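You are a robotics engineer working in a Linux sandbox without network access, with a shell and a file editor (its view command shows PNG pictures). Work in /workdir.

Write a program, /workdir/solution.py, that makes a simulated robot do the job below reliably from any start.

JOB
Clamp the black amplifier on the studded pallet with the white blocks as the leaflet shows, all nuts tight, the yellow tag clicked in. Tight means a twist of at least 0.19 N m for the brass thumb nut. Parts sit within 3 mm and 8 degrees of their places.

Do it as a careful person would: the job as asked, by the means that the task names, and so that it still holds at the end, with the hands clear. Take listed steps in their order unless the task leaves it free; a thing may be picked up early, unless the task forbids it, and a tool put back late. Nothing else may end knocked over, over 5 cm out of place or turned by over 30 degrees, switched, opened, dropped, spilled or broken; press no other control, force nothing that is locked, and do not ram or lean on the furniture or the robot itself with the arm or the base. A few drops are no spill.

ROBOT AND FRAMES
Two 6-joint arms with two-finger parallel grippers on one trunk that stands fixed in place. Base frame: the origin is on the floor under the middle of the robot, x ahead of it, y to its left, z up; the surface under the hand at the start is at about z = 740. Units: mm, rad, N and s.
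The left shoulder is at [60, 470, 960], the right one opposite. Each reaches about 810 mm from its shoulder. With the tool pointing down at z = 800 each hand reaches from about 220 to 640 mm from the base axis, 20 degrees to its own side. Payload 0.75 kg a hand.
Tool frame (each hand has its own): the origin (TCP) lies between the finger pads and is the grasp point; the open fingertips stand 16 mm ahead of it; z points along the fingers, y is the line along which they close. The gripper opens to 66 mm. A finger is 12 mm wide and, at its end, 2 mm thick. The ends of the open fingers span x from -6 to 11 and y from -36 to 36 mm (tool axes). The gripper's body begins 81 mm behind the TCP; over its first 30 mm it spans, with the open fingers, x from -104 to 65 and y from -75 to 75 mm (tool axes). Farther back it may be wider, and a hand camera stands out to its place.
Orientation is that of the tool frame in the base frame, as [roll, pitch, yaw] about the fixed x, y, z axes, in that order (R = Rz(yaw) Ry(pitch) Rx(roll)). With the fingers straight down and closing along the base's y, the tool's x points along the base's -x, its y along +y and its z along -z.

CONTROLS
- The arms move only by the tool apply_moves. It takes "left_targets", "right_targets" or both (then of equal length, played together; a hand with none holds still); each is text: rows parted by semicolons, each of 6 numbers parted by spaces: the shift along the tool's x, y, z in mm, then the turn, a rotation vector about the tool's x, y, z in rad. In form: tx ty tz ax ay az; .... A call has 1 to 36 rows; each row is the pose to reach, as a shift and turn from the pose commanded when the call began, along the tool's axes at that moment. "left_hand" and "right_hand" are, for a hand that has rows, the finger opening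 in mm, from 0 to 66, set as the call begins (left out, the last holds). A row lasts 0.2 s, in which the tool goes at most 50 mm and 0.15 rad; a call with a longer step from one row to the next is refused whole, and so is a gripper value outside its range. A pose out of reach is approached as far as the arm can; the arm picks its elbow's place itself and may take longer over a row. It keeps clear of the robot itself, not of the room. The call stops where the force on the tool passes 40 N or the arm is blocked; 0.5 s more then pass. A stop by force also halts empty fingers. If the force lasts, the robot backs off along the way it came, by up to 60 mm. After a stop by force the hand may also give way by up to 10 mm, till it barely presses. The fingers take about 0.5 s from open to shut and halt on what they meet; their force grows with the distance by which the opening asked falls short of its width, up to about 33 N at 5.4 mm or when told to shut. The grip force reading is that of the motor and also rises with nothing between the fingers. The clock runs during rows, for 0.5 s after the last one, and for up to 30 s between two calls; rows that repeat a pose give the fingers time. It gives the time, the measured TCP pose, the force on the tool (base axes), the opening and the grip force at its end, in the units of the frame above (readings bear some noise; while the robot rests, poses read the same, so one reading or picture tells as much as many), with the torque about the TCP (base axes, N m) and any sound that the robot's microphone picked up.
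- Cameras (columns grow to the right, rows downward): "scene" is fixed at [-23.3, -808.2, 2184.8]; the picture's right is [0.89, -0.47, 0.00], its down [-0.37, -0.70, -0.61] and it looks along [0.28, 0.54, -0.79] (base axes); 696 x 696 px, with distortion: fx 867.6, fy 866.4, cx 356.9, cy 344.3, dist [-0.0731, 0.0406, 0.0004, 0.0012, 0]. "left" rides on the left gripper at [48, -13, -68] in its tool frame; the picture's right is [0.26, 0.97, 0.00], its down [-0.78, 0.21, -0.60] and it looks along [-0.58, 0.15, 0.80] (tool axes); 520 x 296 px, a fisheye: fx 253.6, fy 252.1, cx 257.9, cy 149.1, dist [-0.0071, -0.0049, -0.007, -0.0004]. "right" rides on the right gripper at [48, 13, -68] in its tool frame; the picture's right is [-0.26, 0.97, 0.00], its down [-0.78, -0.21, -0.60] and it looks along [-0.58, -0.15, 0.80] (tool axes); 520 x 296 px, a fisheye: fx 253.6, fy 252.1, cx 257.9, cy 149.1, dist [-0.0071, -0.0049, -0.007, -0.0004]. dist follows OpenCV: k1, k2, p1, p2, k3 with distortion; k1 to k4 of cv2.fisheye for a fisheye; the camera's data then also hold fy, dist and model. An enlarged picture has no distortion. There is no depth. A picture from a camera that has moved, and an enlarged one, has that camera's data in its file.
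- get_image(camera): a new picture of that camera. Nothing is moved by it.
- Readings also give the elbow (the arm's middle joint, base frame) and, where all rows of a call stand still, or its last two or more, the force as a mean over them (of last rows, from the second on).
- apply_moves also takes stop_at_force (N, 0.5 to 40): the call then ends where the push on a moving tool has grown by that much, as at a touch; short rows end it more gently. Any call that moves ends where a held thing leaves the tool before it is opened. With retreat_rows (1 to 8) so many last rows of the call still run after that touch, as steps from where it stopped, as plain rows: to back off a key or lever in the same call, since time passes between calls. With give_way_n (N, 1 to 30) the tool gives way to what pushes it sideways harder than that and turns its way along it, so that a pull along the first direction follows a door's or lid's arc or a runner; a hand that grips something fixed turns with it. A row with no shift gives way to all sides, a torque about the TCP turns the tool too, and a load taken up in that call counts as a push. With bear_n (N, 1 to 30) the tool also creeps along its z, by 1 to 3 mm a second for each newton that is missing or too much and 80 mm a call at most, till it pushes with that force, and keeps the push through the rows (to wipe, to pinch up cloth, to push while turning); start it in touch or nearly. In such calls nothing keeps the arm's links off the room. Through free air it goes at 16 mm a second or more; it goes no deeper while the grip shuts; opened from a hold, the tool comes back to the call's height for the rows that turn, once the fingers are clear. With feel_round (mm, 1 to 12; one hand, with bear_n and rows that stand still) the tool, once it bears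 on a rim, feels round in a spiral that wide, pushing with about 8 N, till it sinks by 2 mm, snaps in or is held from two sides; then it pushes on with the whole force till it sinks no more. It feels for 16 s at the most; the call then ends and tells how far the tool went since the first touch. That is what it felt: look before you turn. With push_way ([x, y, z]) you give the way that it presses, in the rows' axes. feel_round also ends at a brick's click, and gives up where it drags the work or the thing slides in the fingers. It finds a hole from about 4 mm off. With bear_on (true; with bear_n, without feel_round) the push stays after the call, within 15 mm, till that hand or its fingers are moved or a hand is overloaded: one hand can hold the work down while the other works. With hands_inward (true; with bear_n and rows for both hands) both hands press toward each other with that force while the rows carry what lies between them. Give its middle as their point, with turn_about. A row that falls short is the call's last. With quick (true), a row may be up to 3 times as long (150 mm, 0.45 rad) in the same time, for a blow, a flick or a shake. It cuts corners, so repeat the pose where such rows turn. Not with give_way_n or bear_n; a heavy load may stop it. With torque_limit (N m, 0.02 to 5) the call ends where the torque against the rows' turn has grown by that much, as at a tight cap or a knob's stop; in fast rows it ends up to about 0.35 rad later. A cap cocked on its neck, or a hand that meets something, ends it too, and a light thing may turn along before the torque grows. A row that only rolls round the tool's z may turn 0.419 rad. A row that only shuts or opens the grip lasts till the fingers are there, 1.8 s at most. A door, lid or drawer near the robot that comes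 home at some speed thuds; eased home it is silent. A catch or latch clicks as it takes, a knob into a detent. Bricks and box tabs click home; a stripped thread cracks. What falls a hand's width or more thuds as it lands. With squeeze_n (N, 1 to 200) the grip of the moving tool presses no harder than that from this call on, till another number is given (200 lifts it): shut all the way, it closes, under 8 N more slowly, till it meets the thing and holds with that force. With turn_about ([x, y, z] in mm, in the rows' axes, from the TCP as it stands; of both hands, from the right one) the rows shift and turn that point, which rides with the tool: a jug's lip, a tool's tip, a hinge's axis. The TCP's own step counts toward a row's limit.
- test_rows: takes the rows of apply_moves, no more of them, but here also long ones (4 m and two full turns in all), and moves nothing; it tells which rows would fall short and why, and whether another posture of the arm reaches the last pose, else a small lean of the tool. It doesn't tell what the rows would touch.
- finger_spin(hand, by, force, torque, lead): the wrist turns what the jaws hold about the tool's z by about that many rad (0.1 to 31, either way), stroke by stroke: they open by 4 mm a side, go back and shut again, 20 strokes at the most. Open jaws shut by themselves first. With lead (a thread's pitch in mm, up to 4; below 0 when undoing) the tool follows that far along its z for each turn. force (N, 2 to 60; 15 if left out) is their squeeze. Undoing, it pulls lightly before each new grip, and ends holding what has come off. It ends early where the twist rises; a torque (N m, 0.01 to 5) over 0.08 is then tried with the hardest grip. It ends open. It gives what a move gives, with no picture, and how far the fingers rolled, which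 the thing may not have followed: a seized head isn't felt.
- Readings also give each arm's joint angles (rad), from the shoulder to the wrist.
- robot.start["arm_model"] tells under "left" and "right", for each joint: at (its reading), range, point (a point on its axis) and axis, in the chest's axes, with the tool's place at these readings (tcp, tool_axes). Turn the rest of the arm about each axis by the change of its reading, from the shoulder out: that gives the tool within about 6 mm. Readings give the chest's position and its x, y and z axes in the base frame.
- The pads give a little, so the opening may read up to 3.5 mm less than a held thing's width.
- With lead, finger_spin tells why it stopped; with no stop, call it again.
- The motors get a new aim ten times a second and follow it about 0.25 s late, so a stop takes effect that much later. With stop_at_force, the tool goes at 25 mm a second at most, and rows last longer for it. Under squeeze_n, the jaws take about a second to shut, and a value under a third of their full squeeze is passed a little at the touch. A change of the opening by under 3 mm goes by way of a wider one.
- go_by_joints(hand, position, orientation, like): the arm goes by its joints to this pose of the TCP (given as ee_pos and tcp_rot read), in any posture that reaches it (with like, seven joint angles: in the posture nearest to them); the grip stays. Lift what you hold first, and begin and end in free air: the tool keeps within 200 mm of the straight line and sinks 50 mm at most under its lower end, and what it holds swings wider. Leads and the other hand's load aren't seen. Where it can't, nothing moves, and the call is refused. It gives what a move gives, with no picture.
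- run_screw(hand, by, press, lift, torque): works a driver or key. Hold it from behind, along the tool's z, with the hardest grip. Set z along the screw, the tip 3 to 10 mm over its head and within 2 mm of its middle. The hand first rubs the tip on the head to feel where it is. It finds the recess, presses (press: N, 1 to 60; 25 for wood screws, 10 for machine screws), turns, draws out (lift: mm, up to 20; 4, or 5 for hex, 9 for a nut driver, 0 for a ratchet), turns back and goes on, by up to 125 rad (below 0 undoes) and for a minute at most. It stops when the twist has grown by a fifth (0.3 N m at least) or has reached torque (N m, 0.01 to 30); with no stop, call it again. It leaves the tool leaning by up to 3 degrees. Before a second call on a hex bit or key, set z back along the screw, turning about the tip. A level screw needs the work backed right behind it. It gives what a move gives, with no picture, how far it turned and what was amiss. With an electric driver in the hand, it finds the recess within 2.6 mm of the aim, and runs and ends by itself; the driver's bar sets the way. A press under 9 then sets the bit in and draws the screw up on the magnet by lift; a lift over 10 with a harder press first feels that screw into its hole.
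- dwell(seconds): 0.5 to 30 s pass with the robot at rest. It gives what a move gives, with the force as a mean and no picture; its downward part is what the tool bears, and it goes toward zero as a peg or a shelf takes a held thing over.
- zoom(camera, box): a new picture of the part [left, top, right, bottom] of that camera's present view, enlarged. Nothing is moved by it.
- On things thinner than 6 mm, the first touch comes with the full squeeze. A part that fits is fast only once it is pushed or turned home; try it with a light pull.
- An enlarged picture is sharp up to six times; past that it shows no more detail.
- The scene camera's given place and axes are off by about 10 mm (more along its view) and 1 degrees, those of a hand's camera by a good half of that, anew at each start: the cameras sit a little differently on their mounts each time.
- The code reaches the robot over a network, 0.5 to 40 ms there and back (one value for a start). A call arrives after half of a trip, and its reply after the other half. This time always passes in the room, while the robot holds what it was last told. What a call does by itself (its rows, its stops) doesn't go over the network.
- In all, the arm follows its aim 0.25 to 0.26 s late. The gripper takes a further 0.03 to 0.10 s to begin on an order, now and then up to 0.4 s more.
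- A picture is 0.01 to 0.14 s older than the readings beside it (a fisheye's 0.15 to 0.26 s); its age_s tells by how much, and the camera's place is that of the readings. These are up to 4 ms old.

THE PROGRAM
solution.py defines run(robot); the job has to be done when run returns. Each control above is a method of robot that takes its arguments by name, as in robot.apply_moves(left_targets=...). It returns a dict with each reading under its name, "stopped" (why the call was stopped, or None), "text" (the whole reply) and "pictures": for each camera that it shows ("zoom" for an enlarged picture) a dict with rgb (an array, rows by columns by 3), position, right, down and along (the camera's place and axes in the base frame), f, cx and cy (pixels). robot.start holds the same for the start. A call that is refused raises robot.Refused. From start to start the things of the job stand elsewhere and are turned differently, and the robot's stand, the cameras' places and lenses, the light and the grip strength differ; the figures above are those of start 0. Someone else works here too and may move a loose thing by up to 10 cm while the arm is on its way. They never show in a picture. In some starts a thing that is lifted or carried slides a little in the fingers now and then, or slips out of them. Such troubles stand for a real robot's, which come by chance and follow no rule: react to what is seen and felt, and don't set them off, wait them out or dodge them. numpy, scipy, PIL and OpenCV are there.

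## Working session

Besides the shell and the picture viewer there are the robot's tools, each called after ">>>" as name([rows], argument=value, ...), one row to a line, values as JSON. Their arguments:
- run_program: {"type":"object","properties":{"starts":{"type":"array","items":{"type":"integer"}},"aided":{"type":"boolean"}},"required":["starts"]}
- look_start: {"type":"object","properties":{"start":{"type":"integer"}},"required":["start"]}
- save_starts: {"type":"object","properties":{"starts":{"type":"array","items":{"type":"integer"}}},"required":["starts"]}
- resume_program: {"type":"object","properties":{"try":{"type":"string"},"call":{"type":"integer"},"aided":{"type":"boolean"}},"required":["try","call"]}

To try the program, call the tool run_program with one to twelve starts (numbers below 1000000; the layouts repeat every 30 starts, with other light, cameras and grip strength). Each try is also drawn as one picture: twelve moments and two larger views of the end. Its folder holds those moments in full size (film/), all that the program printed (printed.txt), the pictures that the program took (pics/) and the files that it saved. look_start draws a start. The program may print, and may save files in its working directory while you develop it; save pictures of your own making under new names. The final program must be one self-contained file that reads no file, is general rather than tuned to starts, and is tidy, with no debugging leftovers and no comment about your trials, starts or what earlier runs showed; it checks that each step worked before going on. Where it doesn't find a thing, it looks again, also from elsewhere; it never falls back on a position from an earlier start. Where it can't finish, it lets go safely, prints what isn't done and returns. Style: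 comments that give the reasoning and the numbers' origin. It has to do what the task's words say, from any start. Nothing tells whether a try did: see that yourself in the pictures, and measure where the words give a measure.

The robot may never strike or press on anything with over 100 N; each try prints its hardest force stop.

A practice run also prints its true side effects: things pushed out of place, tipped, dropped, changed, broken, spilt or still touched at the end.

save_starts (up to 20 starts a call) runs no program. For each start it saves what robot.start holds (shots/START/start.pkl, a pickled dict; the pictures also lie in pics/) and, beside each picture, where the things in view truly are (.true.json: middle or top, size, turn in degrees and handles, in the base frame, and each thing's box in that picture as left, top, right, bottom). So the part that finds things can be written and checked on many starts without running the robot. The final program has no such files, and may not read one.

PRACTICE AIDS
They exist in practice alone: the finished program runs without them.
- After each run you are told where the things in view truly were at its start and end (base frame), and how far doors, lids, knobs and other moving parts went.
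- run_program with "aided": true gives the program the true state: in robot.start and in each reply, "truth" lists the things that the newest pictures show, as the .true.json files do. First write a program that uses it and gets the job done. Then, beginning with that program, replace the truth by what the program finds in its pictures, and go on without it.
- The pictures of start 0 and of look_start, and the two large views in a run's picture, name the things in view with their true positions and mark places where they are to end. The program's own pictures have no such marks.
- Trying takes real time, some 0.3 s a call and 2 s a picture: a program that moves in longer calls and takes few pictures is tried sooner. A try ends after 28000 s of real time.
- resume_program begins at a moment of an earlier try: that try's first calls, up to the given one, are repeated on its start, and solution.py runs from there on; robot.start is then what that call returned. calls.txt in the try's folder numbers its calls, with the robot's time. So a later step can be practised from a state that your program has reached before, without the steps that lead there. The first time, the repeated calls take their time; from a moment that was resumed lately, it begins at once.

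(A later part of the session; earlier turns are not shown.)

```bash
cd /workdir; sed -n 420,900p solution.py
```

```text
    return pixel, normal, slope, rows[:, 9].astype(int), rows[:, 10]


def signed(values, channel, sign):
    """From both channels' slopes (n x m x 2) the one that tells; sign 0 takes any."""
    own = np.where(channel[:, None] == LIGHT, values[..., 0], values[..., 1]) * sign[:, None]
    return np.where(sign[:, None] == 0, np.hypot(values[..., 0], 1.5 * values[..., 1]), own)


def search(picture, shape, T, covariance, screens=()):
    """Roughly the pose, within the covariance, at which most edges lie on edges.

    Random steps are scored on a blurred picture; the best of them give the
    spread and the blur of the next round.
    """
    random = np.random.default_rng(0)
    for _ in range(7):
        pixel, normal, slope, channel, sign = edge_pixels(picture, shape, T, screens)
        if len(pixel) < 12:
            break
        use = slice(None, None, 1 + len(pixel) // 160)
        pixel, normal, slope, channel, sign = pixel[use], normal[use], slope[use], channel[use], sign[use]
        reach = np.sqrt(np.einsum("ni,nij,jk,nlk,nl->n", normal, slope, covariance, slope, normal,
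                                  optimize=True).mean())
        if reach < 1.2:
            break
        steps = random.multivariate_normal(np.zeros(6), covariance, 900, method="eigh")
        steps[0] = 0
        found = sample(picture.gradients(1 if reach < 4 else 2 if reach < 8 else 4),
                       pixel[:, None] + (slope @ steps.T).transpose(0, 2, 1))
        across = found[..., :2] * normal[:, None, :1] + found[..., 2:] * normal[:, None, 1:]
        strength = np.maximum(signed(across, channel, sign), 0)
        best = steps[np.argsort(-(strength / (strength + 1.5)).sum(0))[:20]]
        middle = best[:4].mean(0)
        covariance = 0.7 * (best - middle).T @ (best - middle) / len(best) + 0.05 * covariance
        T = T @ motion(middle)
    return T


def refine(picture, shape, T, expected, covariance, screens=(), radii=(6, 4, 3, 2)):
    """Least squares on the distances to the nearest fitting edges, with a prior."""
    prior = inv(covariance)
    information, matched, visible = prior, 0, 0
    for radius in radii:
        pixel, normal, slope, channel, sign = edge_pixels(picture, shape, T, screens)
        visible = len(pixel)
        if visible < 12:
            return Fit(T, covariance, 0, visible)
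        offsets = np.arange(-radius - 1, radius + 1.1, 0.5)
        profile = sample(picture.channels, pixel[:, None] + offsets[:, None] * normal[:, None])
        rise = signed(profile[:, 2:] - profile[:, :-2], channel, sign)
        before, here, after = rise[:, :-2], rise[:, 1:-1], rise[:, 2:]
        peak = (here >= before) & (here > after) & (here > 0.12)         # the grain stays below this
        place = offsets[2:-2] + 0.25 * (before - after) / np.minimum(before - 2 * here + after, -1e-6)
        # A weak ripple beside a strong edge comes from the camera's sharpening.
        merit = np.where(peak & (here > 0.25 * here.max(1, keepdims=True)), here / (np.abs(here) + 0.4), 0)
        along = np.einsum("ni,nij->nj", normal, slope)
        off_prior, step, rows = step_of(inv(expected) @ T), np.zeros(6), np.arange(visible)
        for scale in (0.5 * radius, 0.35 * radius, 0.25 * radius):
            miss = place - (along @ step)[:, None]
            weight = merit / (1 + (miss / scale) ** 2) ** 2
            best = weight.argmax(1)
            # Neighbouring points err together, so each is trusted to 1 px only.
            weight = weight[rows, best]
            information = prior + (along.T * weight) @ along
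            step = np.linalg.solve(information, along.T @ (weight * place[rows, best]) - prior @ off_prior)
        # An edge matches within a pixel, or within the 0.4 mm to which the shapes are known.
        matched = int(((abs(miss[rows, best]) < np.maximum(1, 0.4 * norm(along[:, :3], axis=1))) & (weight > 0)).sum())
        T = T @ motion(step)
    return Fit(T, inv(information), matched, visible)


def locate(picture, shape, expected, covariance, screens=()):
    """Fit the shape near where it is expected; the covariance is in its own frame."""
    def worth(fit):
        off = step_of(inv(expected) @ fit.T)
        return fit.share - 0.003 * off @ inv(covariance) @ off

    return max((refine(picture, shape, T, expected, covariance, screens)
                for T in (expected, search(picture, shape, expected, covariance, screens))), key=worth)


# ---------------------------------------------------------------------------
# The hand's shape.
# ---------------------------------------------------------------------------

OPEN, FINGER_TIP = 66.0, 16.0
PAD = 3.0               # the fingertips' middle, along the tool's x


class Fingers:
    """Both fingers at an opening, in the tool's frame (measured in the hand's pictures).

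    Each is a wedge: 9.8 mm wide and 2 mm thick at its tip, and growing from there.
    """

    def __init__(self, opening):
        self.inner = opening / 2 + 0.1

    def section(self, back):
        """Low and high x, inner and outer |y| at so many mm behind the tip."""
        return -1.9 - 0.355 * back, 7.9 + 0.2 * back, self.inner + 0.1 * back, self.inner + 2.06 + 0.437 * back

    def edges(self, _eye):
        """Their outline as the hand's own camera sees it, in the form of Shape.edges."""
        rows = []
        for s in (1, -1):
            def corner(back, i, j):
                section = self.section(back)
                return np.array([section[i], s * section[j], FINGER_TIP - back])
            for a, b, inward in ((corner(0, 0, 2) + (1.5, 0, 0), corner(0, 1, 2) - (1.5, 0, 0), (0, 0, -1)),
                                 (corner(2, 0, 2), corner(45, 0, 2), (1, 0, 0)),
                                 (corner(2, 1, 3), corner(30, 1, 3), (0, -s, 0))):
                rows += [[*point, *(b - a) / norm(b - a), *inward, LIGHT, -1] for point in np.linspace(a, b, 14)]
        return np.array(rows)

    def mask(self, picture, eye):
        """Strike the fingers and their knuckles from the picture's open part."""
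        for s in (1, -1):
            for backs in zip(range(0, 70, 10), range(10, 80, 10)):
                corners = []
                for back in backs:
                    x0, x1, y0, y1 = self.section(back)
                    knuckle = np.clip(back - 30, 0, 14)
                    corners += [(x, s * y, FINGER_TIP + 0.5 - back) for x in np.linspace(x0 - 0.6, x1 + 0.6, 3)
                                for y in np.linspace(y0 - 0.6, y1 + 0.6 + 1.6 * knuckle, 4)]
                points = apply(inv(eye), corners)
                points[:, 2] = np.maximum(points[:, 2], 5)
                cv2.fillConvexPoly(picture.open, cv2.convexHull(picture.project(points).astype(np.int32)), 0)


def balls(low, high, radius=16.0):
    """Balls (x, y, z, radius) that fill a box and stand some mm out of it."""
    low, high = np.array(low) + 8, np.array(high) - 8
    lines = [np.linspace(a, b, int((b - a) / 20) + 2) for a, b in zip(low, high)]
    return [(*centre, radius) for centre in itertools.product(*lines)]


# The gripper behind its fingers, as seen in the scene camera: rail, motor, the
# bracket on one side, the camera on the other, and the wrist.
GRIPPER = np.array(balls((-28, -77, -103), (25, 77, -68)) + balls((-45, -35, -135), (20, 35, -100))
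                   + [(x, y, z, 18) for x, z in np.linspace((-45, -103), (-105, -135), 5) for y in (12, -12)]
                   + [(48, y, -68, 14) for y in (13, -13)] + [(0, 0, z, 40) for z in (-150, -175, -200)])


@functools.lru_cache
def hand_balls(opening):
    fingers = []
    for back in (0, 3, 6, 10, 14, 19, 24, 30, 37, 45, 54, 64):
        x0, x1, y0, y1 = Fingers(opening).section(back)
        fingers += [(x, s * y, FINGER_TIP - back, 0.06 * back) for x in np.linspace(x0, x1, 3 + back // 12)
                    for y in np.linspace(y0, y1 + (6 if back > 40 else 0), 2 + back // 25) for s in (1, -1)]
    return np.vstack([fingers, GRIPPER])


def as_balls(points):
    return np.pad(points, ((0, 0), (0, 1)))


def moved_balls(T, some):
    return np.c_[apply(T, some[:, :3]), some[:, 3]]


def on_tips(T):
    """The tool, turned like T, that has the lower edge of its shut fingertips at T's origin."""
    return T @ pose((np.clip(40 * T[2, 0], -4, 4) - PAD, 0, -FINGER_TIP))


def backed(T, distance):
    """The tool drawn back along its fingers."""
    return shifted(T, -distance * T[:3, 2])


# ---------------------------------------------------------------------------
# An arm: its geometry, its hidden errors, and moving it in spite of friction.
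# ---------------------------------------------------------------------------

# Link lengths and the elbow's offset angle, from robot.start["arm_model"].
UPPER_ARM, FOREARM, HAND, BEND = 305.86, 300.0, 199.75, 0.196
# The joints' ranges less a margin. The elbow is kept from stretching fully
# and the wrist from lining up with the forearm, where control gets poor.
JOINT_LOW = np.array([-2.9, -1.7, BEND + 0.26, -2.0, 0.25, -2.9])
JOINT_HIGH = np.array([2.9, 1.2, 2.9, 2.0, 2.1, 2.9])
# How far each joint's aim must lead before friction lets it move (measured).
DEAD_BAND = np.array([5, 12, 7, 1, 1, 5]) * 1e-3
# The joints' stiffness in N mm per rad (measured by pressing on the pallet).
STIFFNESS = np.array([165, 165, 110, 16, 16, 15]) * 1e3


class Trouble(Exception):
    """A step didn't go as it should have."""


def forward(shoulder, q):
    base = rot_z(q[0])
    upper, fore = base @ rot_y(q[1] + BEND), base @ rot_y(q[1] + q[2])
    R = fore @ rot_z(q[3]) @ rot_y(q[4]) @ rot_z(q[5])
    return pose(shoulder + UPPER_ARM * upper[:, 2] + FOREARM * fore[:, 2] + HAND * R[:, 2], R)


def inverse(shoulder, T):
    """The elbow-up joints for one pose or many; out of reach, the elbow comes out straight."""
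    x, y, z = np.moveaxis(T[..., :3, 3] - HAND * T[..., :3, 2] - shoulder, -1, 0)
    span, turn, slope = np.sqrt(x * x + y * y + z * z), np.arctan2(y, x), np.arctan2(np.hypot(x, y), z)
    near, far = (np.arccos(np.minimum(1, (a * a + span * span - b * b) / (2 * a * span)))
                 for a, b in ((UPPER_ARM, FOREARM), (FOREARM, UPPER_ARM)))
    c, s, cp, sp = (v[..., None] for v in (np.cos(turn), np.sin(turn), np.cos(slope + far), np.sin(slope + far)))
    out, side, up = c * T[..., 0, :3] + s * T[..., 1, :3], c * T[..., 1, :3] - s * T[..., 0, :3], T[..., 2, :3]
    under, along = cp * out - sp * up, sp * out + cp * up               # the tool's axes, seen by the forearm
    return np.stack([turn, slope - near - BEND, near + far + BEND, np.arctan2(side[..., 2], under[..., 2]),
                     np.arccos(np.clip(along[..., 2], -1, 1)), np.arctan2(along[..., 1], -along[..., 0])], -1)


def pointing(position, heading, lean=0.0, roll=0.0):
    """A tool that points down, leans towards the heading, and is rolled about its own z."""
    return pose(position, rot_z(heading) @ rot_y(np.pi - lean) @ rot_z(roll))


class Arm:
    """Poses given to and by an arm are true ones: its known errors are taken out."""

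    def __init__(self, robot, name, sounds):
        self.robot, self.name, self.sounds = robot, name, sounds        # both arms share the microphone
        self.side = 1 if name == "left" else -1
        self.shoulder = np.array([60.0, 470.0 * self.side, 960.0])
        # Six joint offsets, then the step by which the camera is off its mount.
        self.errors = np.zeros(12)
        # The camera's stated place and axes, and the signs that make the left arm's readings like the right's.
        self.mount = pose((47.55, -12.6 * self.side, -67.6), Rotation.from_euler(
            "ZXZ", (-90 - 14.83 * self.side, 36.64, 180), degrees=True).as_matrix())
        self.mirror = np.array([-self.side, 1, 1, -self.side, 1, -self.side])
        self.read(robot.start)
        self.aim, self.aim_known = self.q.copy(), False
        self.green = None                                   # the table's colour in its camera
        self.load, self.hold = None, None                   # the part it holds, and its pose in the tool
        self.taken_at = None                                # where the tool took that part

    def read(self, reply):
        self.q = np.delete(reply[self.name + "_joint angles"], 2) * self.mirror
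        self.opening = reply[self.name + "_gripper_width"]
        self.twist = reply[self.name + "_ft_torque"][2]
        return self.listen(reply)

    def listen(self, reply):
        self.sounds += re.findall("snap|click|pop", reply["text"])
        return reply

    def tool(self, q=None, errors=None):
        errors = self.errors if errors is None else errors
        return forward(self.shoulder, (self.q if q is None else q) + errors[:6])

    def eye(self, errors=None):
        """The camera's pose in the tool's frame."""
        return self.mount @ motion((self.errors if errors is None else errors)[6:])

    def joints(self, T):
        return wrap(inverse(self.shoulder, T) - self.errors[:6])

    def strain(self, T):
        """How awkward tool poses are: 0 when easy, about 1 when poor, infinite out of reach."""
        q = self.joints(T)
        elbow = q[..., 2] + min(self.errors[2], 0)
        fits = (q > JOINT_LOW).all(-1) & (q < JOINT_HIGH).all(-1) & (elbow > JOINT_LOW[2])
        lean = np.arccos(np.clip(-T[..., 2, 2], -1, 1))
        stretch = 10 * np.maximum(0.75 - elbow, 0) ** 2 + 400 * np.maximum(q[..., 1] - 1.15, 0) ** 2
        return np.where(fits, (lean / 0.8) ** 2 + stretch + 0.3 * (q[..., 5] / 2.9) ** 4 + 0.1 * q[..., 3] ** 2, np.inf)

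    def reaches(self, T):
        return np.isfinite(self.strain(T))

    def nearest(self, T):
        """T, drawn towards the shoulder as far as it takes to reach it."""
        inward = -rot_z(self.heading(T[:3, 3] - HAND * T[:3, 2]))[:, 0]
        return next((shifted(T, d * inward) for d in range(0, 200, 2) if self.reaches(shifted(T, d * inward))), T)

    def heading(self, point):
        return np.arctan2(point[1] - self.shoulder[1], point[0] - self.shoulder[0])

    def radius(self, point):
        return norm(np.asarray(point)[:2] - self.shoulder[:2])

    def sag(self, q):
        """How far the soft joints hang below their aim (measured; it grows with the reach)."""
        radius = self.radius(forward(self.shoulder, q)[:3, 3])
        return np.array([0, 0.042, 0.016, 0, 0, 0]) * radius * 1e-3

    def play(self, aims, opening=None, **options):
        """Send rows that take the joints' aims through the given values."""
        for first in range(0, len(aims), 36):
            part = aims[first:first + 36]
            back = inv(forward(self.shoulder, self.aim))
            rows = [" ".join(f"{v:.5f}" for v in step_of(back @ forward(self.shoulder, q))) for q in part]
            arguments = {self.name + "_targets": ";".join(rows), **options}
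            if opening is not None:
                arguments[self.name + "_hand"] = float(np.clip(opening, 0, OPEN))
            reply = self.read(self.robot.apply_moves(**arguments))
            self.aim = part[-1]
            if reply["stopped"] or "bear_n" in options or "out of reach" in reply["text"]:
                self.lose_aim("torque_limit" in options)
                if reply["stopped"] and not options.keys() & {"bear_n", "torque_limit"}:
                    raise Trouble(f"the {self.name} arm was stopped: {reply['stopped']}")
                break
        return reply

    def lose_aim(self, leans):
        """The robot has changed its aim by itself: to where the joints are, so that the arm
        leans on what it holds, or, after a push, to where it barely presses."""
        self.aim, self.aim_known = self.q - (0 if leans else self.sag(self.q)), False

    def set_aim(self):
        """Rows are relative, so a lost aim is set anew, in free air, by an absolute move."""
        if not self.aim_known:
            T = forward(self.shoulder, self.aim)
            try:
                self.read(self.robot.go_by_joints(
                    hand=self.name, position=T[:3, 3].tolist(),
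                    orientation=Rotation.from_matrix(T[:3, :3]).as_euler("xyz").tolist(),
                    like=np.insert(self.aim * self.mirror, 2, 0).tolist()))
                self.aim_known = True
            except self.robot.Refused:
                pass

    def line(self, start, end, step):
        """Aims along a straight line; the joints lead the turn, so it keeps to their ranges."""
        a, b = forward(self.shoulder, start), forward(self.shoulder, end)
        turn = abs(end - start)                             # a row may turn the tool by 0.15 rad at most
        count = int(max(norm(b[:3, 3] - a[:3, 3]) / step, turn[:5].max() / 0.1,
                        (turn[3:].sum() + turn[0] + abs((end - start)[1:3].sum())) / 0.115)) + 1
        aims = []
        for s in np.arange(1, count) / count:
            between = start + s * (end - start)
            T = pose(a[:3, 3] + s * (b[:3, 3] - a[:3, 3]), forward(self.shoulder, between)[:3, :3])
            q = inverse(self.shoulder, T)
            aims.append(q if q[2] > BEND + 0.1 and abs(q - between).max() < 1 else between)
        return aims + [end]

    def go(self, *poses, step=32.0, rest=1, **options):
        """Go through the poses. Each joint's aim leads it by what its friction takes."""
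        path = [self.q]
        for T in poses:                                     # a corner is given twice, or it would be cut
            path += path[1:][-1:] + self.line(path[-1], self.joints(T), step)
        lead = np.clip(self.aim + self.sag(self.q) - self.q, -0.8 * DEAD_BAND, 0.8 * DEAD_BAND)
        aims = []
        for before, q in zip(path, path[1:]):
            lead = np.clip(lead + 12 * (q - before), -0.8 * DEAD_BAND, 0.8 * DEAD_BAND)
            aims.append(q - self.sag(q) + lead)
        return self.play(self.line(self.aim, aims[0], 48) + aims[1:] + aims[-1:] * rest, **options)

    def miss(self, T):
        """How far the tool is from T, as a step in the base's axes."""
        now = self.tool()
        return np.r_[T[:3, 3] - now[:3, 3], Rotation.from_matrix(T[:3, :3] @ now[:3, :3].T).as_rotvec()]

    def settle(self, T, within=0.8, tries=4):
        """Come to T closely: each joint that is off gets an aim just past its dead band."""
        q = self.joints(T)
        for _ in range(tries):
            miss = self.miss(T)
            if norm(miss[:2]) < within and abs(miss[2]) < 2 * within and norm(miss[3:]) < 0.012:
                break
            off = q - self.q
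            lead = q - self.sag(q) + 0.8 * DEAD_BAND * np.sign(off)
            further = self.aim + 0.7 * off
            aim = np.where(off > 0, np.maximum(lead, further), np.minimum(lead, further))
            aim = np.where(abs(off) > np.array([0.6, 0.6, 0.8, 1.5, 1.5, 3]) * 1e-3, aim, self.aim)
            self.play(self.line(self.aim, aim, 30) + [aim] * 2)

    def relax(self):
        """Take the aim back to where the tool is, so that it won't jump when it is let go."""
        self.go(self.tool())

    def press(self, force, to=None):
        """Press down from where the tool is, and slide on to a pose. Aiming lower would also push
        sideways, as the joints differ in stiffness, so each joint leads by what its own torque needs."""
        levers = [forward(self.shoulder, self.q + step)[2, 3] - forward(self.shoulder, self.q)[2, 3]
                  for step in 1e-5 * np.eye(6)]
        path = [self.q] * 2 + self.line(self.q, self.q if to is None else self.joints(to), 4)
        return self.play([q - self.sag(q) - force * np.array(levers) / 1e-5 / STIFFNESS for q in path])

    def roll(self, angle, step=0.4, rest=1, **options):
        """Turn the wrist's last joint alone to this angle."""
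        angles = np.linspace(self.aim[5], angle, int(abs(angle - self.aim[5]) / step) + 2)[1:]
        return self.play([np.r_[self.aim[:5], a] for a in (*angles, *[angle] * rest)], **options)

    def grip(self, opening):
        return self.play([self.aim] * 4, opening)

    def look(self, box=None, masked=True):
        """A picture, or an enlarged part of it, with the fingers masked out."""
        if box is None:
            reply = self.robot.get_image(camera=self.name)
        else:
            reply = self.robot.zoom(camera=self.name, box=box)
        data = self.listen(reply)["pictures"][self.name if box is None else "zoom"]
        picture = Picture(data, self.tool() @ self.eye(), self.green)
        if masked:
            Fingers(self.opening).mask(picture, self.eye())
        return picture


# ---------------------------------------------------------------------------
# Calibration. The hands truly lie up to 6 degrees from where they are read.
# Joint offsets and a misplaced camera explain that, and views of the pallet
# and of the fingers tell both.
# ---------------------------------------------------------------------------

TABLE = 740.0                       # as the robot's data give it; the calibration refines it
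CLOSE_UP = [130, 10, 410, 290]      # the part of a hand's picture that shows the fingertips
PALLET = pallet_shape()


def solve(residuals, x, rounds=4):
    """Gauss-Newton; gives the solution and its covariance."""
    for _ in range(rounds):
        r = residuals(x)
        J = np.array([residuals(x + step) - r for step in 1e-5 * np.eye(len(x))]).T / 1e-5
        covariance = inv(J.T @ J)
        x = x - covariance @ J.T @ r
    return x, covariance


def whitener(covariance):
    return inv(np.linalg.cholesky(covariance))


class Calibration:
    """The unknowns are both arms' errors and the pallet's x, y, z and yaw."""

    def __init__(self, arms, pallet):
        self.arms, self.views = arms, []
        self.x = self.first = np.r_[np.zeros(24), pallet[:3, 3], yaw_of(pallet)]
        # Priors: six joints that are each 2 degrees off give the hand's stated error; the camera's is stated too.
        arm = np.r_[np.full(6, 2 * DEG), np.full(3, 3.0), np.full(3, 0.7 * DEG)]
        self.deviation = np.r_[arm, arm, 25, 25, 1.5, 4 * DEG]
        self.covariance = np.diag(self.deviation ** 2)

    def predict(self, x, arm, q):
        """The pallet (or, without joints, the tool) in the frame of the arm's camera."""
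        errors = x[:24].reshape(2, 12)[self.arms.index(arm)]
        if q is None:
            return inv(arm.eye(errors))
        return inv(arm.tool(q, errors) @ arm.eye(errors)) @ flat(*x[24:])

    def residuals(self, x):
        parts = [W @ step_of(back @ self.predict(x, arm, q)) for arm, q, back, W in self.views]
        # A view that fits far worse than it should counts less and less.
        return np.concatenate([(x - self.first) / self.deviation]
                              + [r / (1 + r @ r / 40) ** 0.25 for r in parts])

    def add(self, arm, q, fit, slack):
        self.views.append((arm, q, inv(fit.T), whitener(fit.covariance + carried(inv(fit.T), slack))))
        self.x, self.covariance = solve(self.residuals, self.x)
        for arm, errors in zip(self.arms, self.x[:24].reshape(2, 12)):
            arm.errors = errors

    def doubt(self, arm):
        """Covariance of the pallet's pose as the arm's camera will see it."""
        back = inv(self.predict(self.x, arm, arm.q))
        J = np.array([step_of(back @ self.predict(self.x + step, arm, arm.q))
                      for step in 1e-5 * np.eye(len(self.x))]).T / 1e-5
        return J @ self.covariance @ J.T

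    def view_pallet(self, arm):
        picture = arm.look()
        fit = locate(picture, PALLET, self.predict(self.x, arm, arm.q), 2 * self.doubt(arm) + spread(1.5, 0.4))
        good = fit.share > 0.6 and fit.matched > 60
        if good:
            self.add(arm, arm.q, fit, spread(0.4, 0.1))
        return good

    def view_fingers(self, arm):
        picture = arm.look(CLOSE_UP, masked=False)
        fit = locate(picture, Fingers(arm.opening), inv(arm.mount), carried(arm.mount, spread(3, 1)))
        if fit.share > 0.7:
            self.add(arm, None, fit, spread(0.2, 0.1))
        return fit.share > 0.7

    def tour(self, arm):
        """Views from above the pallet in which each joint takes different angles; gives how many were good."""
        before = len(self.views)
        for along, height, turn, lean, roll in ((-150, 220, 0, 0, 0), (-60, 110, 0, 0, 0), (-30, 100, 0, 0, 1.3),
```

```bash
cd /workdir; sed -n 900,1370p solution.py
```

```text
        for along, height, turn, lean, roll in ((-150, 220, 0, 0, 0), (-60, 110, 0, 0, 0), (-30, 100, 0, 0, 1.3),
                                                (0, 100, 0, 0, 2.5), (0, 100, 0.9, 0.4, 0), (20, 100, 0, 0.5, 0),
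                                                (0, 100, -0.9, 0.4, 0), (0, 100, 0, 0, -2.5), (-30, 100, 0, 0, -1.3),
                                                (-170, 100, 0, 0, 0)):
            pallet = flat(*self.x[24:])
            heading = arm.heading(pallet[:3, 3])
            for radius in np.arange(arm.radius(pallet[:3, 3]) + along, 200, -10):
                place = arm.shoulder + radius * rot_z(heading)[:, 0]
                T = pointing((*place[:2], TABLE + PLATE + height), heading + turn, lean, roll)
                if arm.reaches(shifted(T, 15 * rot_z(heading)[:, 0])):
                    arm.go(T, rest=2)
                    if along == -60:
                        self.view_fingers(arm)
                    self.view_pallet(arm)
                    break
        return len(self.views) - before


# ---------------------------------------------------------------------------
# The kinds of parts: how each may be held, and where it belongs.
# ---------------------------------------------------------------------------

GREEN, WHITE, BLACK, BLUE, GOLD, GREY = range(1, 7)     # the classes of a pixel's colour
ACROSS_X, ACROSS_Y = rot_z(np.pi / 2), np.eye(3)
TURNS = np.array([flat(0, 0, 0, a) for a in np.arange(24) * np.pi / 12])


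def stances(shape, is_round):
    """The poses in which a shape lies still on a level ground, the upright one first:
    on those faces of its hull that have its centre of mass well above them."""
    ring = [(np.cos(a), np.sin(a)) for a in np.arange(0.5, 24) * np.pi / 12]
    rims = [(x + r * c, y + r * s, z) for x, y, r, *ends in shape.cylinders for c, s in ring for z in ends]
    corners = np.array([corner for box in shape.boxes for corner in itertools.product(*box.T)] + rims)
    inside = np.random.default_rng(0).uniform(corners.min(0), corners.max(0), (20000, 3))
    centre = inside[shape.distance(inside) < 0].mean(0)
    faces = np.unique(ConvexHull(corners).equations.round(3) + 0.0, axis=0)
    found = [np.eye(4)]
    for *down, offset in faces:
        foot = centre - (centre @ down + offset) * np.array(down)
        if (faces[:, :3] @ foot + faces[:, 3]).max() < 0.05 and not any(
                abs(T[2, 2] + down[2]) < 0.1 if is_round else T[2, :3] @ down < -0.99 for T in found):
            R = Rotation.align_vectors([-UP], [down])[0].as_matrix()
            found.append(pose((0, 0, -offset) - (R @ centre) * (1, 1, 0), R))
    return found


# A way to hold a part: the closing axis, the width there, the middle of the faces that are
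# held, how far past that the fingertips go along the part's x, y and z, what the planner is
# charged for a second-best hold, and by how many degrees the jaws are set askew.
Hold = collections.namedtuple("Hold", "way width middle depth toll skew", defaults=(0, 0))


def or_askew(hold):
    """A part that no square grasp reaches is taken askew, if only to bring it to a better place."""
    return [hold] + [hold._replace(toll=1.5 + abs(skew) / 20, skew=skew) for skew in (-28, -14, 14, 28)]


class Kind:
    """Each hold gives grasps (tool poses in the part's frame) all round its closing axis.

    entry is how far above its seat the part first meets the pin, stud or wall that
    guides it, places are its seats in the pallet's frame, and view is the angle from
    its z (degrees) under which the hand's camera measures it best.
    """

    def __init__(self, name, shape, colour, holds, entry=0.0, places=(), view=35, is_round=False):
        self.name, self.shape, self.colour = name, shape, colour
        self.entry, self.places, self.is_round = entry, places, is_round
        self.spins = TURNS if is_round else TURNS[:1]       # turns that make no difference
        rows = []
        for hold, pitch, flip in itertools.product(holds, np.arange(48) * np.pi / 24, (0, np.pi)):
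            R = rot_z(hold.skew * DEG) @ hold.way @ rot_y(pitch) @ rot_z(flip)
            grasp = pose(hold.middle + hold.depth * R[:, 2], R) @ pose((-PAD, 0, -FINGER_TIP))
            # Held askew by the edges of the 10 mm pads, the part is wider by this much.
            slant = (hold.width + 10 * np.sin(abs(hold.skew) * DEG)) / np.cos(hold.skew * DEG) - hold.width
            hand = moved_balls(grasp, hand_balls(round(hold.width + slant + 10)))
            if (shape.distance(hand[:, :3]) - hand[:, 3]).min() > 1:
                rows.append((grasp, hold.width, slant, hold.toll))
        self.grasps, self.widths, self.slants, self.tolls = map(np.array, zip(*rows))
        # The camera looks at the fingertips from 35 degrees beside the tool's z.
        self.blindness = (np.arccos(self.grasps[:, 2, :3] @ rot_y(-35 * DEG) @ -UP) / DEG - view) ** 2 / 2000
        self.stances = stances(shape, is_round)
        self.points = shape.samples[::1 + len(shape.samples) // 150, :3]
        self.middle = (self.points.min(0) + self.points.max(0)) / 2
        self.radius = norm(self.points - self.middle, axis=1).max()


# The holds with a toll of 1 are for parts that have fallen over.
REST = Kind("blue rest", rest_shape(), BLUE,
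            [*or_askew(Hold(ACROSS_X, 32, (0, 0, 6.3), (0, 4, 3.5))), Hold(ACROSS_X, 32, (0, 0, 5), (0, 2, 2), 1),
             *(Hold(ACROSS_Y, 8, (0, y, 14), (2, 0, 2), 0.3) for y in (32, -32))],      # by a cheek
            PIN_TOP, [flat(68, 0, 0), flat(-68, 0, 0, np.pi)])
AMPLIFIER = Kind("black amplifier", amplifier_shape(), BLACK, [Hold(ACROSS_Y, 54, (0, 0, 15), (4, 0, 7))],
                 10.0, [flat(0, 0, REST_SEAT)], view=20)
BLOCK = Kind("white block", block_shape(), WHITE,
             [Hold(ACROSS_X, 42, (0, -7.8, 9.5), (0, 2, 4.5)), *or_askew(Hold(ACROSS_Y, 26, (0, 0, 13.5), (4, 0, 1.5))),
              Hold(ACROSS_X, 42, (0, -4, 9), (0, 2, 2), 1)],
             STUD_TOP, [flat(x, y, 0, np.pi * (y > 0)) @ flat(0, -BLOCK_HOLE, 0) for x, y in STUDS])
# A nut slides onto its stud's plain end till it meets the thread, 7 mm above the block.
NUT = Kind("thumb nut", nut_shape(), GOLD,
           [Hold(ACROSS_Y, 24.5, (0, 0, 24), (2.5, 0, 4)), Hold(ACROSS_Y, 12, (0, 0, 9), (2, 0, 2), 1)],
           7.5, [flat(x, y, STUD_TOP - 7.5) for x, y in STUDS], view=45, is_round=True)
TAG = Kind("yellow tag", tag_shape(), GOLD,
           [Hold(ACROSS_Y, 26, (0, 0, 11.5), (2.5, 0, 2.5)), Hold(ACROSS_Y, 26, (0, 0, 7.5), (2.5, 0, 2), 1)],
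           RING_TOP, [flat(*RING, 0)], is_round=True)
STUD = Kind("stud", stud_shape(), GREY, [Hold(ACROSS_Y, 6, (0, 0, 25), (2, 0, 4))], is_round=True)
STEPS = [REST, AMPLIFIER, BLOCK, NUT, TAG]              # in the leaflet's order


class Part:
    """A loose part has a pose of its own; a fitted one has a place on the pallet."""

    def __init__(self, kind, T, place=None):
        self.kind, self.T, self.place = kind, T, place
        self.done = kind not in (NUT, TAG)                  # these two have to be made fast as well
        self.seated = False                                 # a nut that has been run down to its block
        self.stops = []                                     # where it has been put down on its way

    def middle(self):
        return apply(self.T, self.kind.middle)


# ---------------------------------------------------------------------------
# What is where, and which moves keep clear of it.
# ---------------------------------------------------------------------------

# The board that the robot stands behind (its edge was found with test_rows).
BODY = Shape([[(-400, -900, 0), (198, 900, 838)]])
POSTS = Shape(cylinders=PALLET.cylinders)               # all that stands up from the pallet


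def link_balls(arm, T):
    """The upper arm and the forearm, with the motor near its end, for the tool at T."""
    q = inverse(arm.shoulder, T)
    elbow = arm.shoulder + UPPER_ARM * (rot_z(q[0]) @ rot_y(q[1] + BEND))[:, 2]
    wrist = T[:3, 3] - HAND * T[:3, 2]
    return np.r_[np.c_[np.linspace(arm.shoulder, elbow, 10), np.full(10, 45)],
                 np.c_[np.linspace(elbow, wrist, 13), [45] * 4 + [32] * 5 + [48] * 3 + [40]]]


class Room:
    """The table, the pallet, the parts and the furniture, as far as they are known."""

    def __init__(self, arms):
        self.arms, self.parts = arms, []
        self.table, self.pallet, self.pallet_lost = TABLE, None, False
        self.front = self.right = self.left = None          # the table's edges
        self.shelf = self.leaflet = self.brink = None       # each a shape and its pose
        self.lost_at = None                                 # where a part was last seen
        self.glimpses = []                                  # the strange patches of the last search

    def set_table(self, front, right, left):
        self.front, self.right, self.left = front, right, left
        # A shelf's post stands against the table's right edge, 230 mm behind its front;
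        # the shelf's boards lie well above and well below the table's top.
        self.shelf = (Shape([[(228, -40, -700), (272, 0, 1200)], [(228, -900, 235), (1000, 0, 1200)]]),
                      flat(front, right, self.table))
        # The brink is all that juts out before the table's front.
        self.brink = Shape([[(-900, -900, -1), (12, 900, PLATE + 1)]]), flat(front, 0, self.table)

    def set_leaflet(self, foot):
        """foot lies in the middle of its front edge; it is 420 mm wide and leans back by 35 degrees."""
        self.leaflet = Shape([[(0, -210, -150), (200, 210, 320)]]), foot @ pose(rotation=rot_y(35 * DEG))

    def furniture(self):
        return [(BODY, np.eye(4)), self.shelf, self.leaflet]

    def set_pallet(self, T):
        self.pallet, self.pallet_lost = flat(*T[:2, 3], self.table + PLATE, yaw_of(T)), False
        for part in self.parts:
            if part.place is not None:
                part.T = self.pallet @ part.place

    def on_table(self, point):
        shape, T = self.leaflet
        is_within = self.front < point[0] < 800 and self.right < point[1] < self.left       # no arm reaches farther
        return self.ground(point) > self.table or is_within and shape.distance(apply(inv(T), point + 30 * UP)) > 0

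    def in_slot(self, kind, point):
        """A round part may roll into a hand slot of the pallet, and then lies lower and at any tilt."""
        x, y, _ = abs(apply(inv(self.pallet), point))
        return kind.is_round and x < 65 and abs(y - SLOT) < 16

    def ground(self, point):
        """The height at which a loose thing lies at this place."""
        x, y, _ = apply(inv(self.pallet), point)
        if self.fitted(AMPLIFIER) and AMPLIFIER.shape.distance((x, y, AMP_TOP - 5)) < 0:
            return self.table + PLATE + REST_SEAT + AMP_TOP
        return self.table + PLATE * (PALLET.distance((x, y, -5)) < 0)

    def laid(self, kind, T, on_ground=True):
        """T, made to lie level in the nearest of the kind's stances, unless it is perched on something."""
        if kind.is_round and abs(T[2, 2]) < 0.9:
            T = T @ flat(0, 0, 0, np.arctan2(T[2, 1], T[2, 0]))
        stance = max(kind.stances, key=lambda stance: stance[2, :3] @ T[2, :3])
        level, ground = T @ inv(stance), self.ground(apply(T, kind.middle))
        if tilt_of(level) > 6 * DEG or level[2, 3] > ground + 7 or self.in_slot(kind, apply(T, kind.middle)):
            return T
        return flat(*level[:2, 3], ground if on_ground else level[2, 3], yaw_of(level)) @ stance

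    def add(self, part):
        if part:
            self.parts.append(part)

    def drop(self, part):
        self.parts = [other for other in self.parts if other is not part]

    def lose(self, part):
        self.drop(part)
        self.lost_at = part.middle()

    def missing(self):
        """The kinds of which too few are known."""
        known = [part.kind for part in self.parts + [arm.load for arm in self.arms if arm.load]]
        return [kind for kind in STEPS if known.count(kind) < len(kind.places)]

    def unexplained(self):
        """Where something of a missing part's colour was glimpsed."""
        colours, places = [kind.colour for kind in self.missing()], []
        for patch in self.glimpses:
            known = places + [part.middle() for part in self.parts if part.kind.colour == patch.kind.colour]
            is_new = all(norm(patch.place - other) > 12 + patch.kind.radius for other in known)
            if is_new and patch.kind.colour in colours:
                places.append(patch.place)
        return places

    def free_places(self, kind):
        return [place for place in kind.places
                if all(norm(place[:2, 3] - part.place[:2, 3]) > 10 for part in self.fitted(kind))]

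    def loose(self, kind=None):
        return [part for part in self.parts if part.place is None and kind in (None, part.kind)]

    def fitted(self, kind=None):
        return [part for part in self.parts if part.place is not None and kind in (None, part.kind)]

    def things(self, without=None):
        return [(PALLET, self.pallet)] + [(part.kind.shape, part.T) for part in self.parts if part is not without]

    def gap(self, some, without=None, extra=()):
        """The least room that the balls leave, less the margin that each kind of obstacle needs."""
        points, radii = some[:, :3], some[:, 3]
        height = points[:, 2] - radii - self.table
        gaps = [height.min() + 1]
        gaps += [(shape.distance(apply(inv(T), points)) - radii).min() - margin
                 for (shape, T), margin in zip(self.furniture(), (10, 10, 5))]      # the leaflet is mapped best
        low = height < 100                                  # nothing on the table is taller
        for shape, T in self.things(without) + list(extra):
            near = low & (norm(points - T[:3, 3], axis=1) - radii < shape.extent + 20)
            if near.any():
                gaps.append((shape.distance(apply(inv(T), points[near])) - radii[near]).min())
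        return min(gaps)

    def arm_gap(self, arm, T, hand, without=None, extra=()):
        """The same for an arm, given its hand's balls. The robot keeps the hand off its
        body by the pose that it reads, so that pose has to be clear too."""
        read = moved_balls(forward(arm.shoulder, arm.joints(T)), hand)
        return min(self.gap(np.r_[moved_balls(T, hand), link_balls(arm, T)], without, extra),
                   (BODY.distance(read[:, :3]) - read[:, 3]).min() - 4)

    def roomy_opening(self, arm, T, width, part, at, need):
        """The widest opening at which the hand can come to T round the part, lying at at, and go again.
        A need below zero is for a part that is hemmed in: the fingers may then brush its neighbours."""
        for spare in (16, 10) if need >= 0 else (5,):
            opening = min(round(width + spare), OPEN)
            if all(self.arm_gap(arm, U, hand_balls(opening), part, [(part.kind.shape, at)]) > need
                   for U in (T, backed(T, 10), backed(T, 25), backed(T, 50), lifted(T, 15), lifted(T, 40))):
                return opening
        return None

    def free_spots(self, part, keep_free=()):
        """Level places where the part may wait, with room for the fingers round it."""
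        radius = part.kind.radius
        grid = itertools.product(np.arange(self.front + radius + 15, 640, 30),
                                 np.arange(self.right + radius + 15, self.left - radius - 15, 30))
        spots = np.array([(x, y, self.table) for x, y in grid])
        spots = spots[PALLET.distance(apply(inv(self.pallet), spots)) > radius + 12]
        if radius < 45 and not keep_free:
            spots = np.r_[spots, apply(self.pallet, [(x, y, 0) for x in (-108, 108) for y in (-90, -45, 0, 45, 90)]
                                       + [(x, y, 0) for x in (-60, 0, 60) for y in (-85, 85)])]
        for shape, T in [(POSTS, self.pallet)] + self.things(part)[1:] + self.furniture() + list(keep_free):
            spots = spots[shape.distance(apply(inv(T), spots + 5 * UP)) > radius + 12]
        for place in self.unexplained():
            spots = spots[norm(spots - place, axis=1) > radius + 55]
        return spots


# ---------------------------------------------------------------------------
# Planning. Many parts lie where only a leaning hand gets at them, or beyond
# the arm that can fit them; those are put down on the way and taken anew.
# ---------------------------------------------------------------------------

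Move = collections.namedtuple("Move", "part arm grasp width slant openings target is_last cost need")
REGRASP = 1.5           # putting a part down on the way counts as much as this strain


def strains(room, kind, poses):
    """The strain by arm, pose of the part, spin and grasp."""
    spun = poses[:, None] @ kind.spins
    table = np.full((len(room.arms), *spun.shape[:2], len(kind.grasps)), np.inf, np.float32)
    rise = np.einsum("isj,gjk->isgk", spun[..., 2, :], kind.grasps)    # of the tool's axes, and its height
    # The jaws close level, unless the part is perched, and the hand comes from above.
    askew = abs(rise[..., 1])
    i, s, g = np.nonzero((askew < 0.2 + askew.min((1, 2), keepdims=True).clip(0, 0.4)) & (rise[..., 2] < -0.55))
    hand, floors = np.r_[hand_balls(30)[:12], GRIPPER], (poses[:, 2, :3] @ kind.points.T).min(1) + poses[:, 2, 3]
    is_high = (rise[i, s, g, :3] @ hand[:, :3].T - hand[:, 3]).min(1, initial=99) + rise[i, s, g, 3] > floors[i]
    i, s, g = i[is_high], s[is_high], g[is_high]
    for a, arm in enumerate(room.arms):
        table[a, i, s, g] = arm.strain(spun[i, s] @ kind.grasps[g])
    return table


def cheapest_chain(room, parts, goals, waits, need, barred):
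    """The first move of the least awkward way from one of the parts to one of the goals.

    Costs come from the reach alone; clearance is checked only along the cheapest
    way, and a grasp that fails is struck out.
    """
    kind = parts[0].kind
    poses = np.array([part.T for part in parts] + list(goals) + list(waits))
    first, ends = len(parts), len(parts) + len(goals)
    table, openings = strains(room, kind, poses), {}
    # Fitting needs a steady hand, a good view and a square grasp.
    table[:, first:ends] = 3 * table[:, first:ends] + np.where(kind.slants > 0, np.inf, kind.blindness)
    table += kind.tolls / 2                                 # it counts at both ends of a move
    for a, i, s, g in np.argwhere(np.isfinite(table[:, :first])):
        table[a, i, s, g] += 2 * REGRASP * barred(room.arms[a], parts[i], kind.spins[s] @ kind.grasps[g])
    # A part that waits on the pallet may be in the way there, and is seen less well.
    pause = np.array([REGRASP * (1.5 if room.ground(T[:3, 3]) > room.table else 1) for T in waits])
    used = np.nonzero(np.isfinite(table).any((0, 1, 2)))[0]
    cost = table.min(2)[..., used]
    for _ in range(400 if len(used) else 0):
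        to_go = np.full(len(poses), np.inf, np.float32)
        to_go[first:ends] = 0
        for _ in range(4 if len(waits) else 0):
            held = (cost + to_go[:, None]).min(1)
            to_go[ends:] = (cost[:, ends:] + held[:, None]).min((0, 2)) + pause
        held = (cost + to_go[:, None]).min(1)
        total = cost[:, :first] + held[:, None]
        if not np.isfinite(total.min()):
            break
        a, i, g = np.unravel_index(total.argmin(), total.shape)
        part, chain = parts[i], []
        while True:
            j = (cost[a, :, g] + to_go).argmin()
            chain += [(a, n, table[a, n, :, used[g]].argmin(), used[g]) for n in (i, j)]
            if j < ends:
                break
            i, (a, g) = j, np.unravel_index((cost[:, j] + held).argmin(), held.shape)
        for a, i, s, g in chain:
            if (a, i, s, g) not in openings:
                openings[a, i, s, g] = room.roomy_opening(
                    room.arms[a], poses[i] @ kind.spins[s] @ kind.grasps[g], kind.widths[g] + kind.slants[g],
                    part, poses[i], need if i < first else max(need, 1))
            if openings[a, i, s, g] is None:
                table[a, i, s, g] = np.inf
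                cost[a, i] = table[a, i].min(0)[used]
        if all(openings[link] for link in chain):
            (a, _, take, g), (_, j, put, _) = chain[:2]
            return Move(part, room.arms[a], kind.spins[take] @ kind.grasps[g], kind.widths[g], kind.slants[g],
                        [openings[link] for link in chain[:2]], poses[j] @ kind.spins[put] @ inv(kind.spins[take]),
                        j < ends, total.min(), need)
    return None


def lying_at(kind, stances, spots):
    """Poses of a part at the spots, in the stances and at every twelfth of a turn."""
    return [shifted(turn @ stance, spot) for stance in stances for spot in spots
            for turn in (TURNS[:1] if kind.is_round and abs(stance[2, 2]) > 0.99 else TURNS[::2])]


def plan(room, parts, goals, barred=lambda *_: False, needs=(2.2, 1.0, -0.5, -3)):
    """The next move that brings one of the parts (of one kind) towards one of the goals,
    with as much room for the fingers as can be had."""
    kind = parts[0].kind
    stances = kind.stances if any(tilt_of(part.T) > 20 * DEG for part in parts) else kind.stances[:1]
    for need in needs:
        move = cheapest_chain(room, parts, goals, [], need, barred)
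        if move is None or move.cost > REGRASP + 0.3:
            spots = room.free_spots(parts[0] if len(parts) == 1 else Part(kind, None))
            for stop in (stop for part in parts for stop in part.stops):        # or it might go round in circles
                spots = spots[norm((spots - stop)[:, :2], axis=1) > 18]
            # The spots that both arms reach best, on the pallet and off it, and some for either arm.
            far = np.array([[arm.radius(spot) for spot in spots] for arm in room.arms])
            chosen = [np.argsort(far.max(0))[:8], np.argsort(far.max(0) + 50 * (spots[:, 2] - room.table))[:14],
                      *np.argsort(abs(far - 450) + 0.5 * far[::-1], axis=1)[:, :6]]
            # A fallen part has many stances to be tried, so it gets fewer spots.
            chosen = np.unique(np.concatenate([some[::min(len(stances), 3)] for some in chosen]))
            waits = lying_at(kind, stances, spots[chosen])
            move = cheapest_chain(room, parts, goals, waits, need, barred)
        if move:
            return move
    return None


# A part that no grasp gets at is drawn into the open, with the shut fingertips pressed on its
# top. A nut would tip or roll from under them, so it is pinched, however it lies, if that can be.
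Tug = collections.namedtuple("Tug", "part arm opening start end")


def flat_spots(part):
    """Points of a part's top that lie 3 mm or more from any step or edge, the most central first."""
    line, heights = np.arange(-part.kind.radius, part.kind.radius, 3), np.arange(-30, 30, 0.5)
    cells = part.middle() + np.stack(np.meshgrid(line, line, heights, indexing="ij"), -1)
    tops = np.where(part.kind.shape.distance(apply(inv(part.T), cells)) < 0, cells[..., 2], 0).max(-1)
    is_flat = (tops > 0) & (cv2.morphologyEx(tops, cv2.MORPH_GRADIENT, np.ones((3, 3))) < 3.6)
    spots = np.c_[cells[is_flat][:, 0, :2], tops[is_flat]]
    return spots[np.argsort(norm((spots - part.middle())[:, :2], axis=1))]


def touches(room, part):
    """The arms, openings and poses for drawing a part along, the most central and upright first."""
    spots = flat_spots(part)
    pinches = [(apply(part.T, (0, 0, z)) - 2 * UP, opening) for z in (22, 15, 8) for opening in (56, 42)]
    for (spot, opening), lean, swing, roll, arm in itertools.product(
            pinches * (part.kind is NUT) + [(spot, 0) for spot in spots[::1 + len(spots) // 25]],
            (0, 0.3, 0.6, 0.72, 0.8, 0.88, 0.97), (0, 0.25, -0.25, 0.5, -0.5), (0, 2.8, -2.8, 1.4, -1.4), room.arms):
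        T = on_tips(pointing(spot, arm.heading(spot) + swing, lean, roll))
        if (arm.reaches(T) and (opening == 0 or abs(T[2, 1]) < 0.3)
                and room.arm_gap(arm, T if opening else lifted(T, 4), hand_balls(opening)) > 0
                and room.arm_gap(arm, arm.nearest(backed(T, 55)), hand_balls(max(opening, 30))) > 0):
            yield arm, opening, T


def helpful_tug(room, part):
    """The way, if there is one, to draw a part to where it has most room and is nearest to an arm."""
    ground = room.ground(part.middle())
    outline = apply(part.T, part.kind.points) * (1, 1, 0) + (ground + 5) * UP
    obstacles = [(POSTS if ground > room.table else PALLET, room.pallet)] + room.things(part)[1:] + room.furniture()

    def gap(shift):
        return min(shape.distance(apply(inv(T), outline + shift)).min() for shape, T in obstacles)

    def merit(shift):                                       # an upright hand has no trouble within 560 mm
        return min(gap(shift), 40) - max(560, min(arm.radius(part.middle() + shift) for arm in room.arms))

    shifts = [shift for length in (25, 50) for shift in length * TURNS[:, :3, 0]
              if merit(shift) > merit(0 * UP) + 5 and room.on_table(part.middle() + shift * (1 + 40 / length))
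              and min(gap(s * shift) for s in (0.2, 0.4, 0.6, 0.8, 1)) > min(gap(0 * UP), 3) - 1]
    shifts.sort(key=merit, reverse=True)
    for (arm, opening, T), shift in itertools.product(itertools.islice(touches(room, part), 30), shifts):
        # The hand rights itself on the way, or the wrist would come into line with the forearm.
        tips, turn = apply(T, (PAD, 0, FINGER_TIP)), Rotation.from_rotvec(np.cross(UP, T[:3, 2]) * norm(shift) / 250)
        end = pose(tips + shift, turn.as_matrix()) @ shifted(T, -tips)
        if all(arm.reaches(U) and room.arm_gap(arm, U, hand_balls(opening), part) > 0 for U in (end, lifted(end, 25))):
            return Tug(part, arm, opening, T, end)
    return None


# ---------------------------------------------------------------------------
# Ways through free air. The robot keeps clear of itself, but not of the room.
# ---------------------------------------------------------------------------

def raised(arm, T, some, level):
    """T lifted till the balls are above the level, and drawn in if the arm needs that."""
    some = moved_balls(T, some)
    return arm.nearest(lifted(T, max(0, level - (some[:, 2] - some[:, 3]).min())))


def route(room, arm, goal, opening):
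    """Poses that lead up, across and down to the goal. A load is carried as low as
    is safe, in case it slips. Where the straight way is barred, the hand goes by
    way of a place in front of the robot and turns there, if need be only there."""
    some = hand_balls(opening)
    if arm.load:
        some = np.r_[hand_balls(round(arm.opening)), as_balls(apply(arm.hold, arm.load.kind.points))]

    def gap(a, b):
        poses = [arm.tool(q) for q in arm.line(arm.joints(a), arm.joints(b), 15)]
        return min(room.arm_gap(arm, T, some) for T in poses)
```

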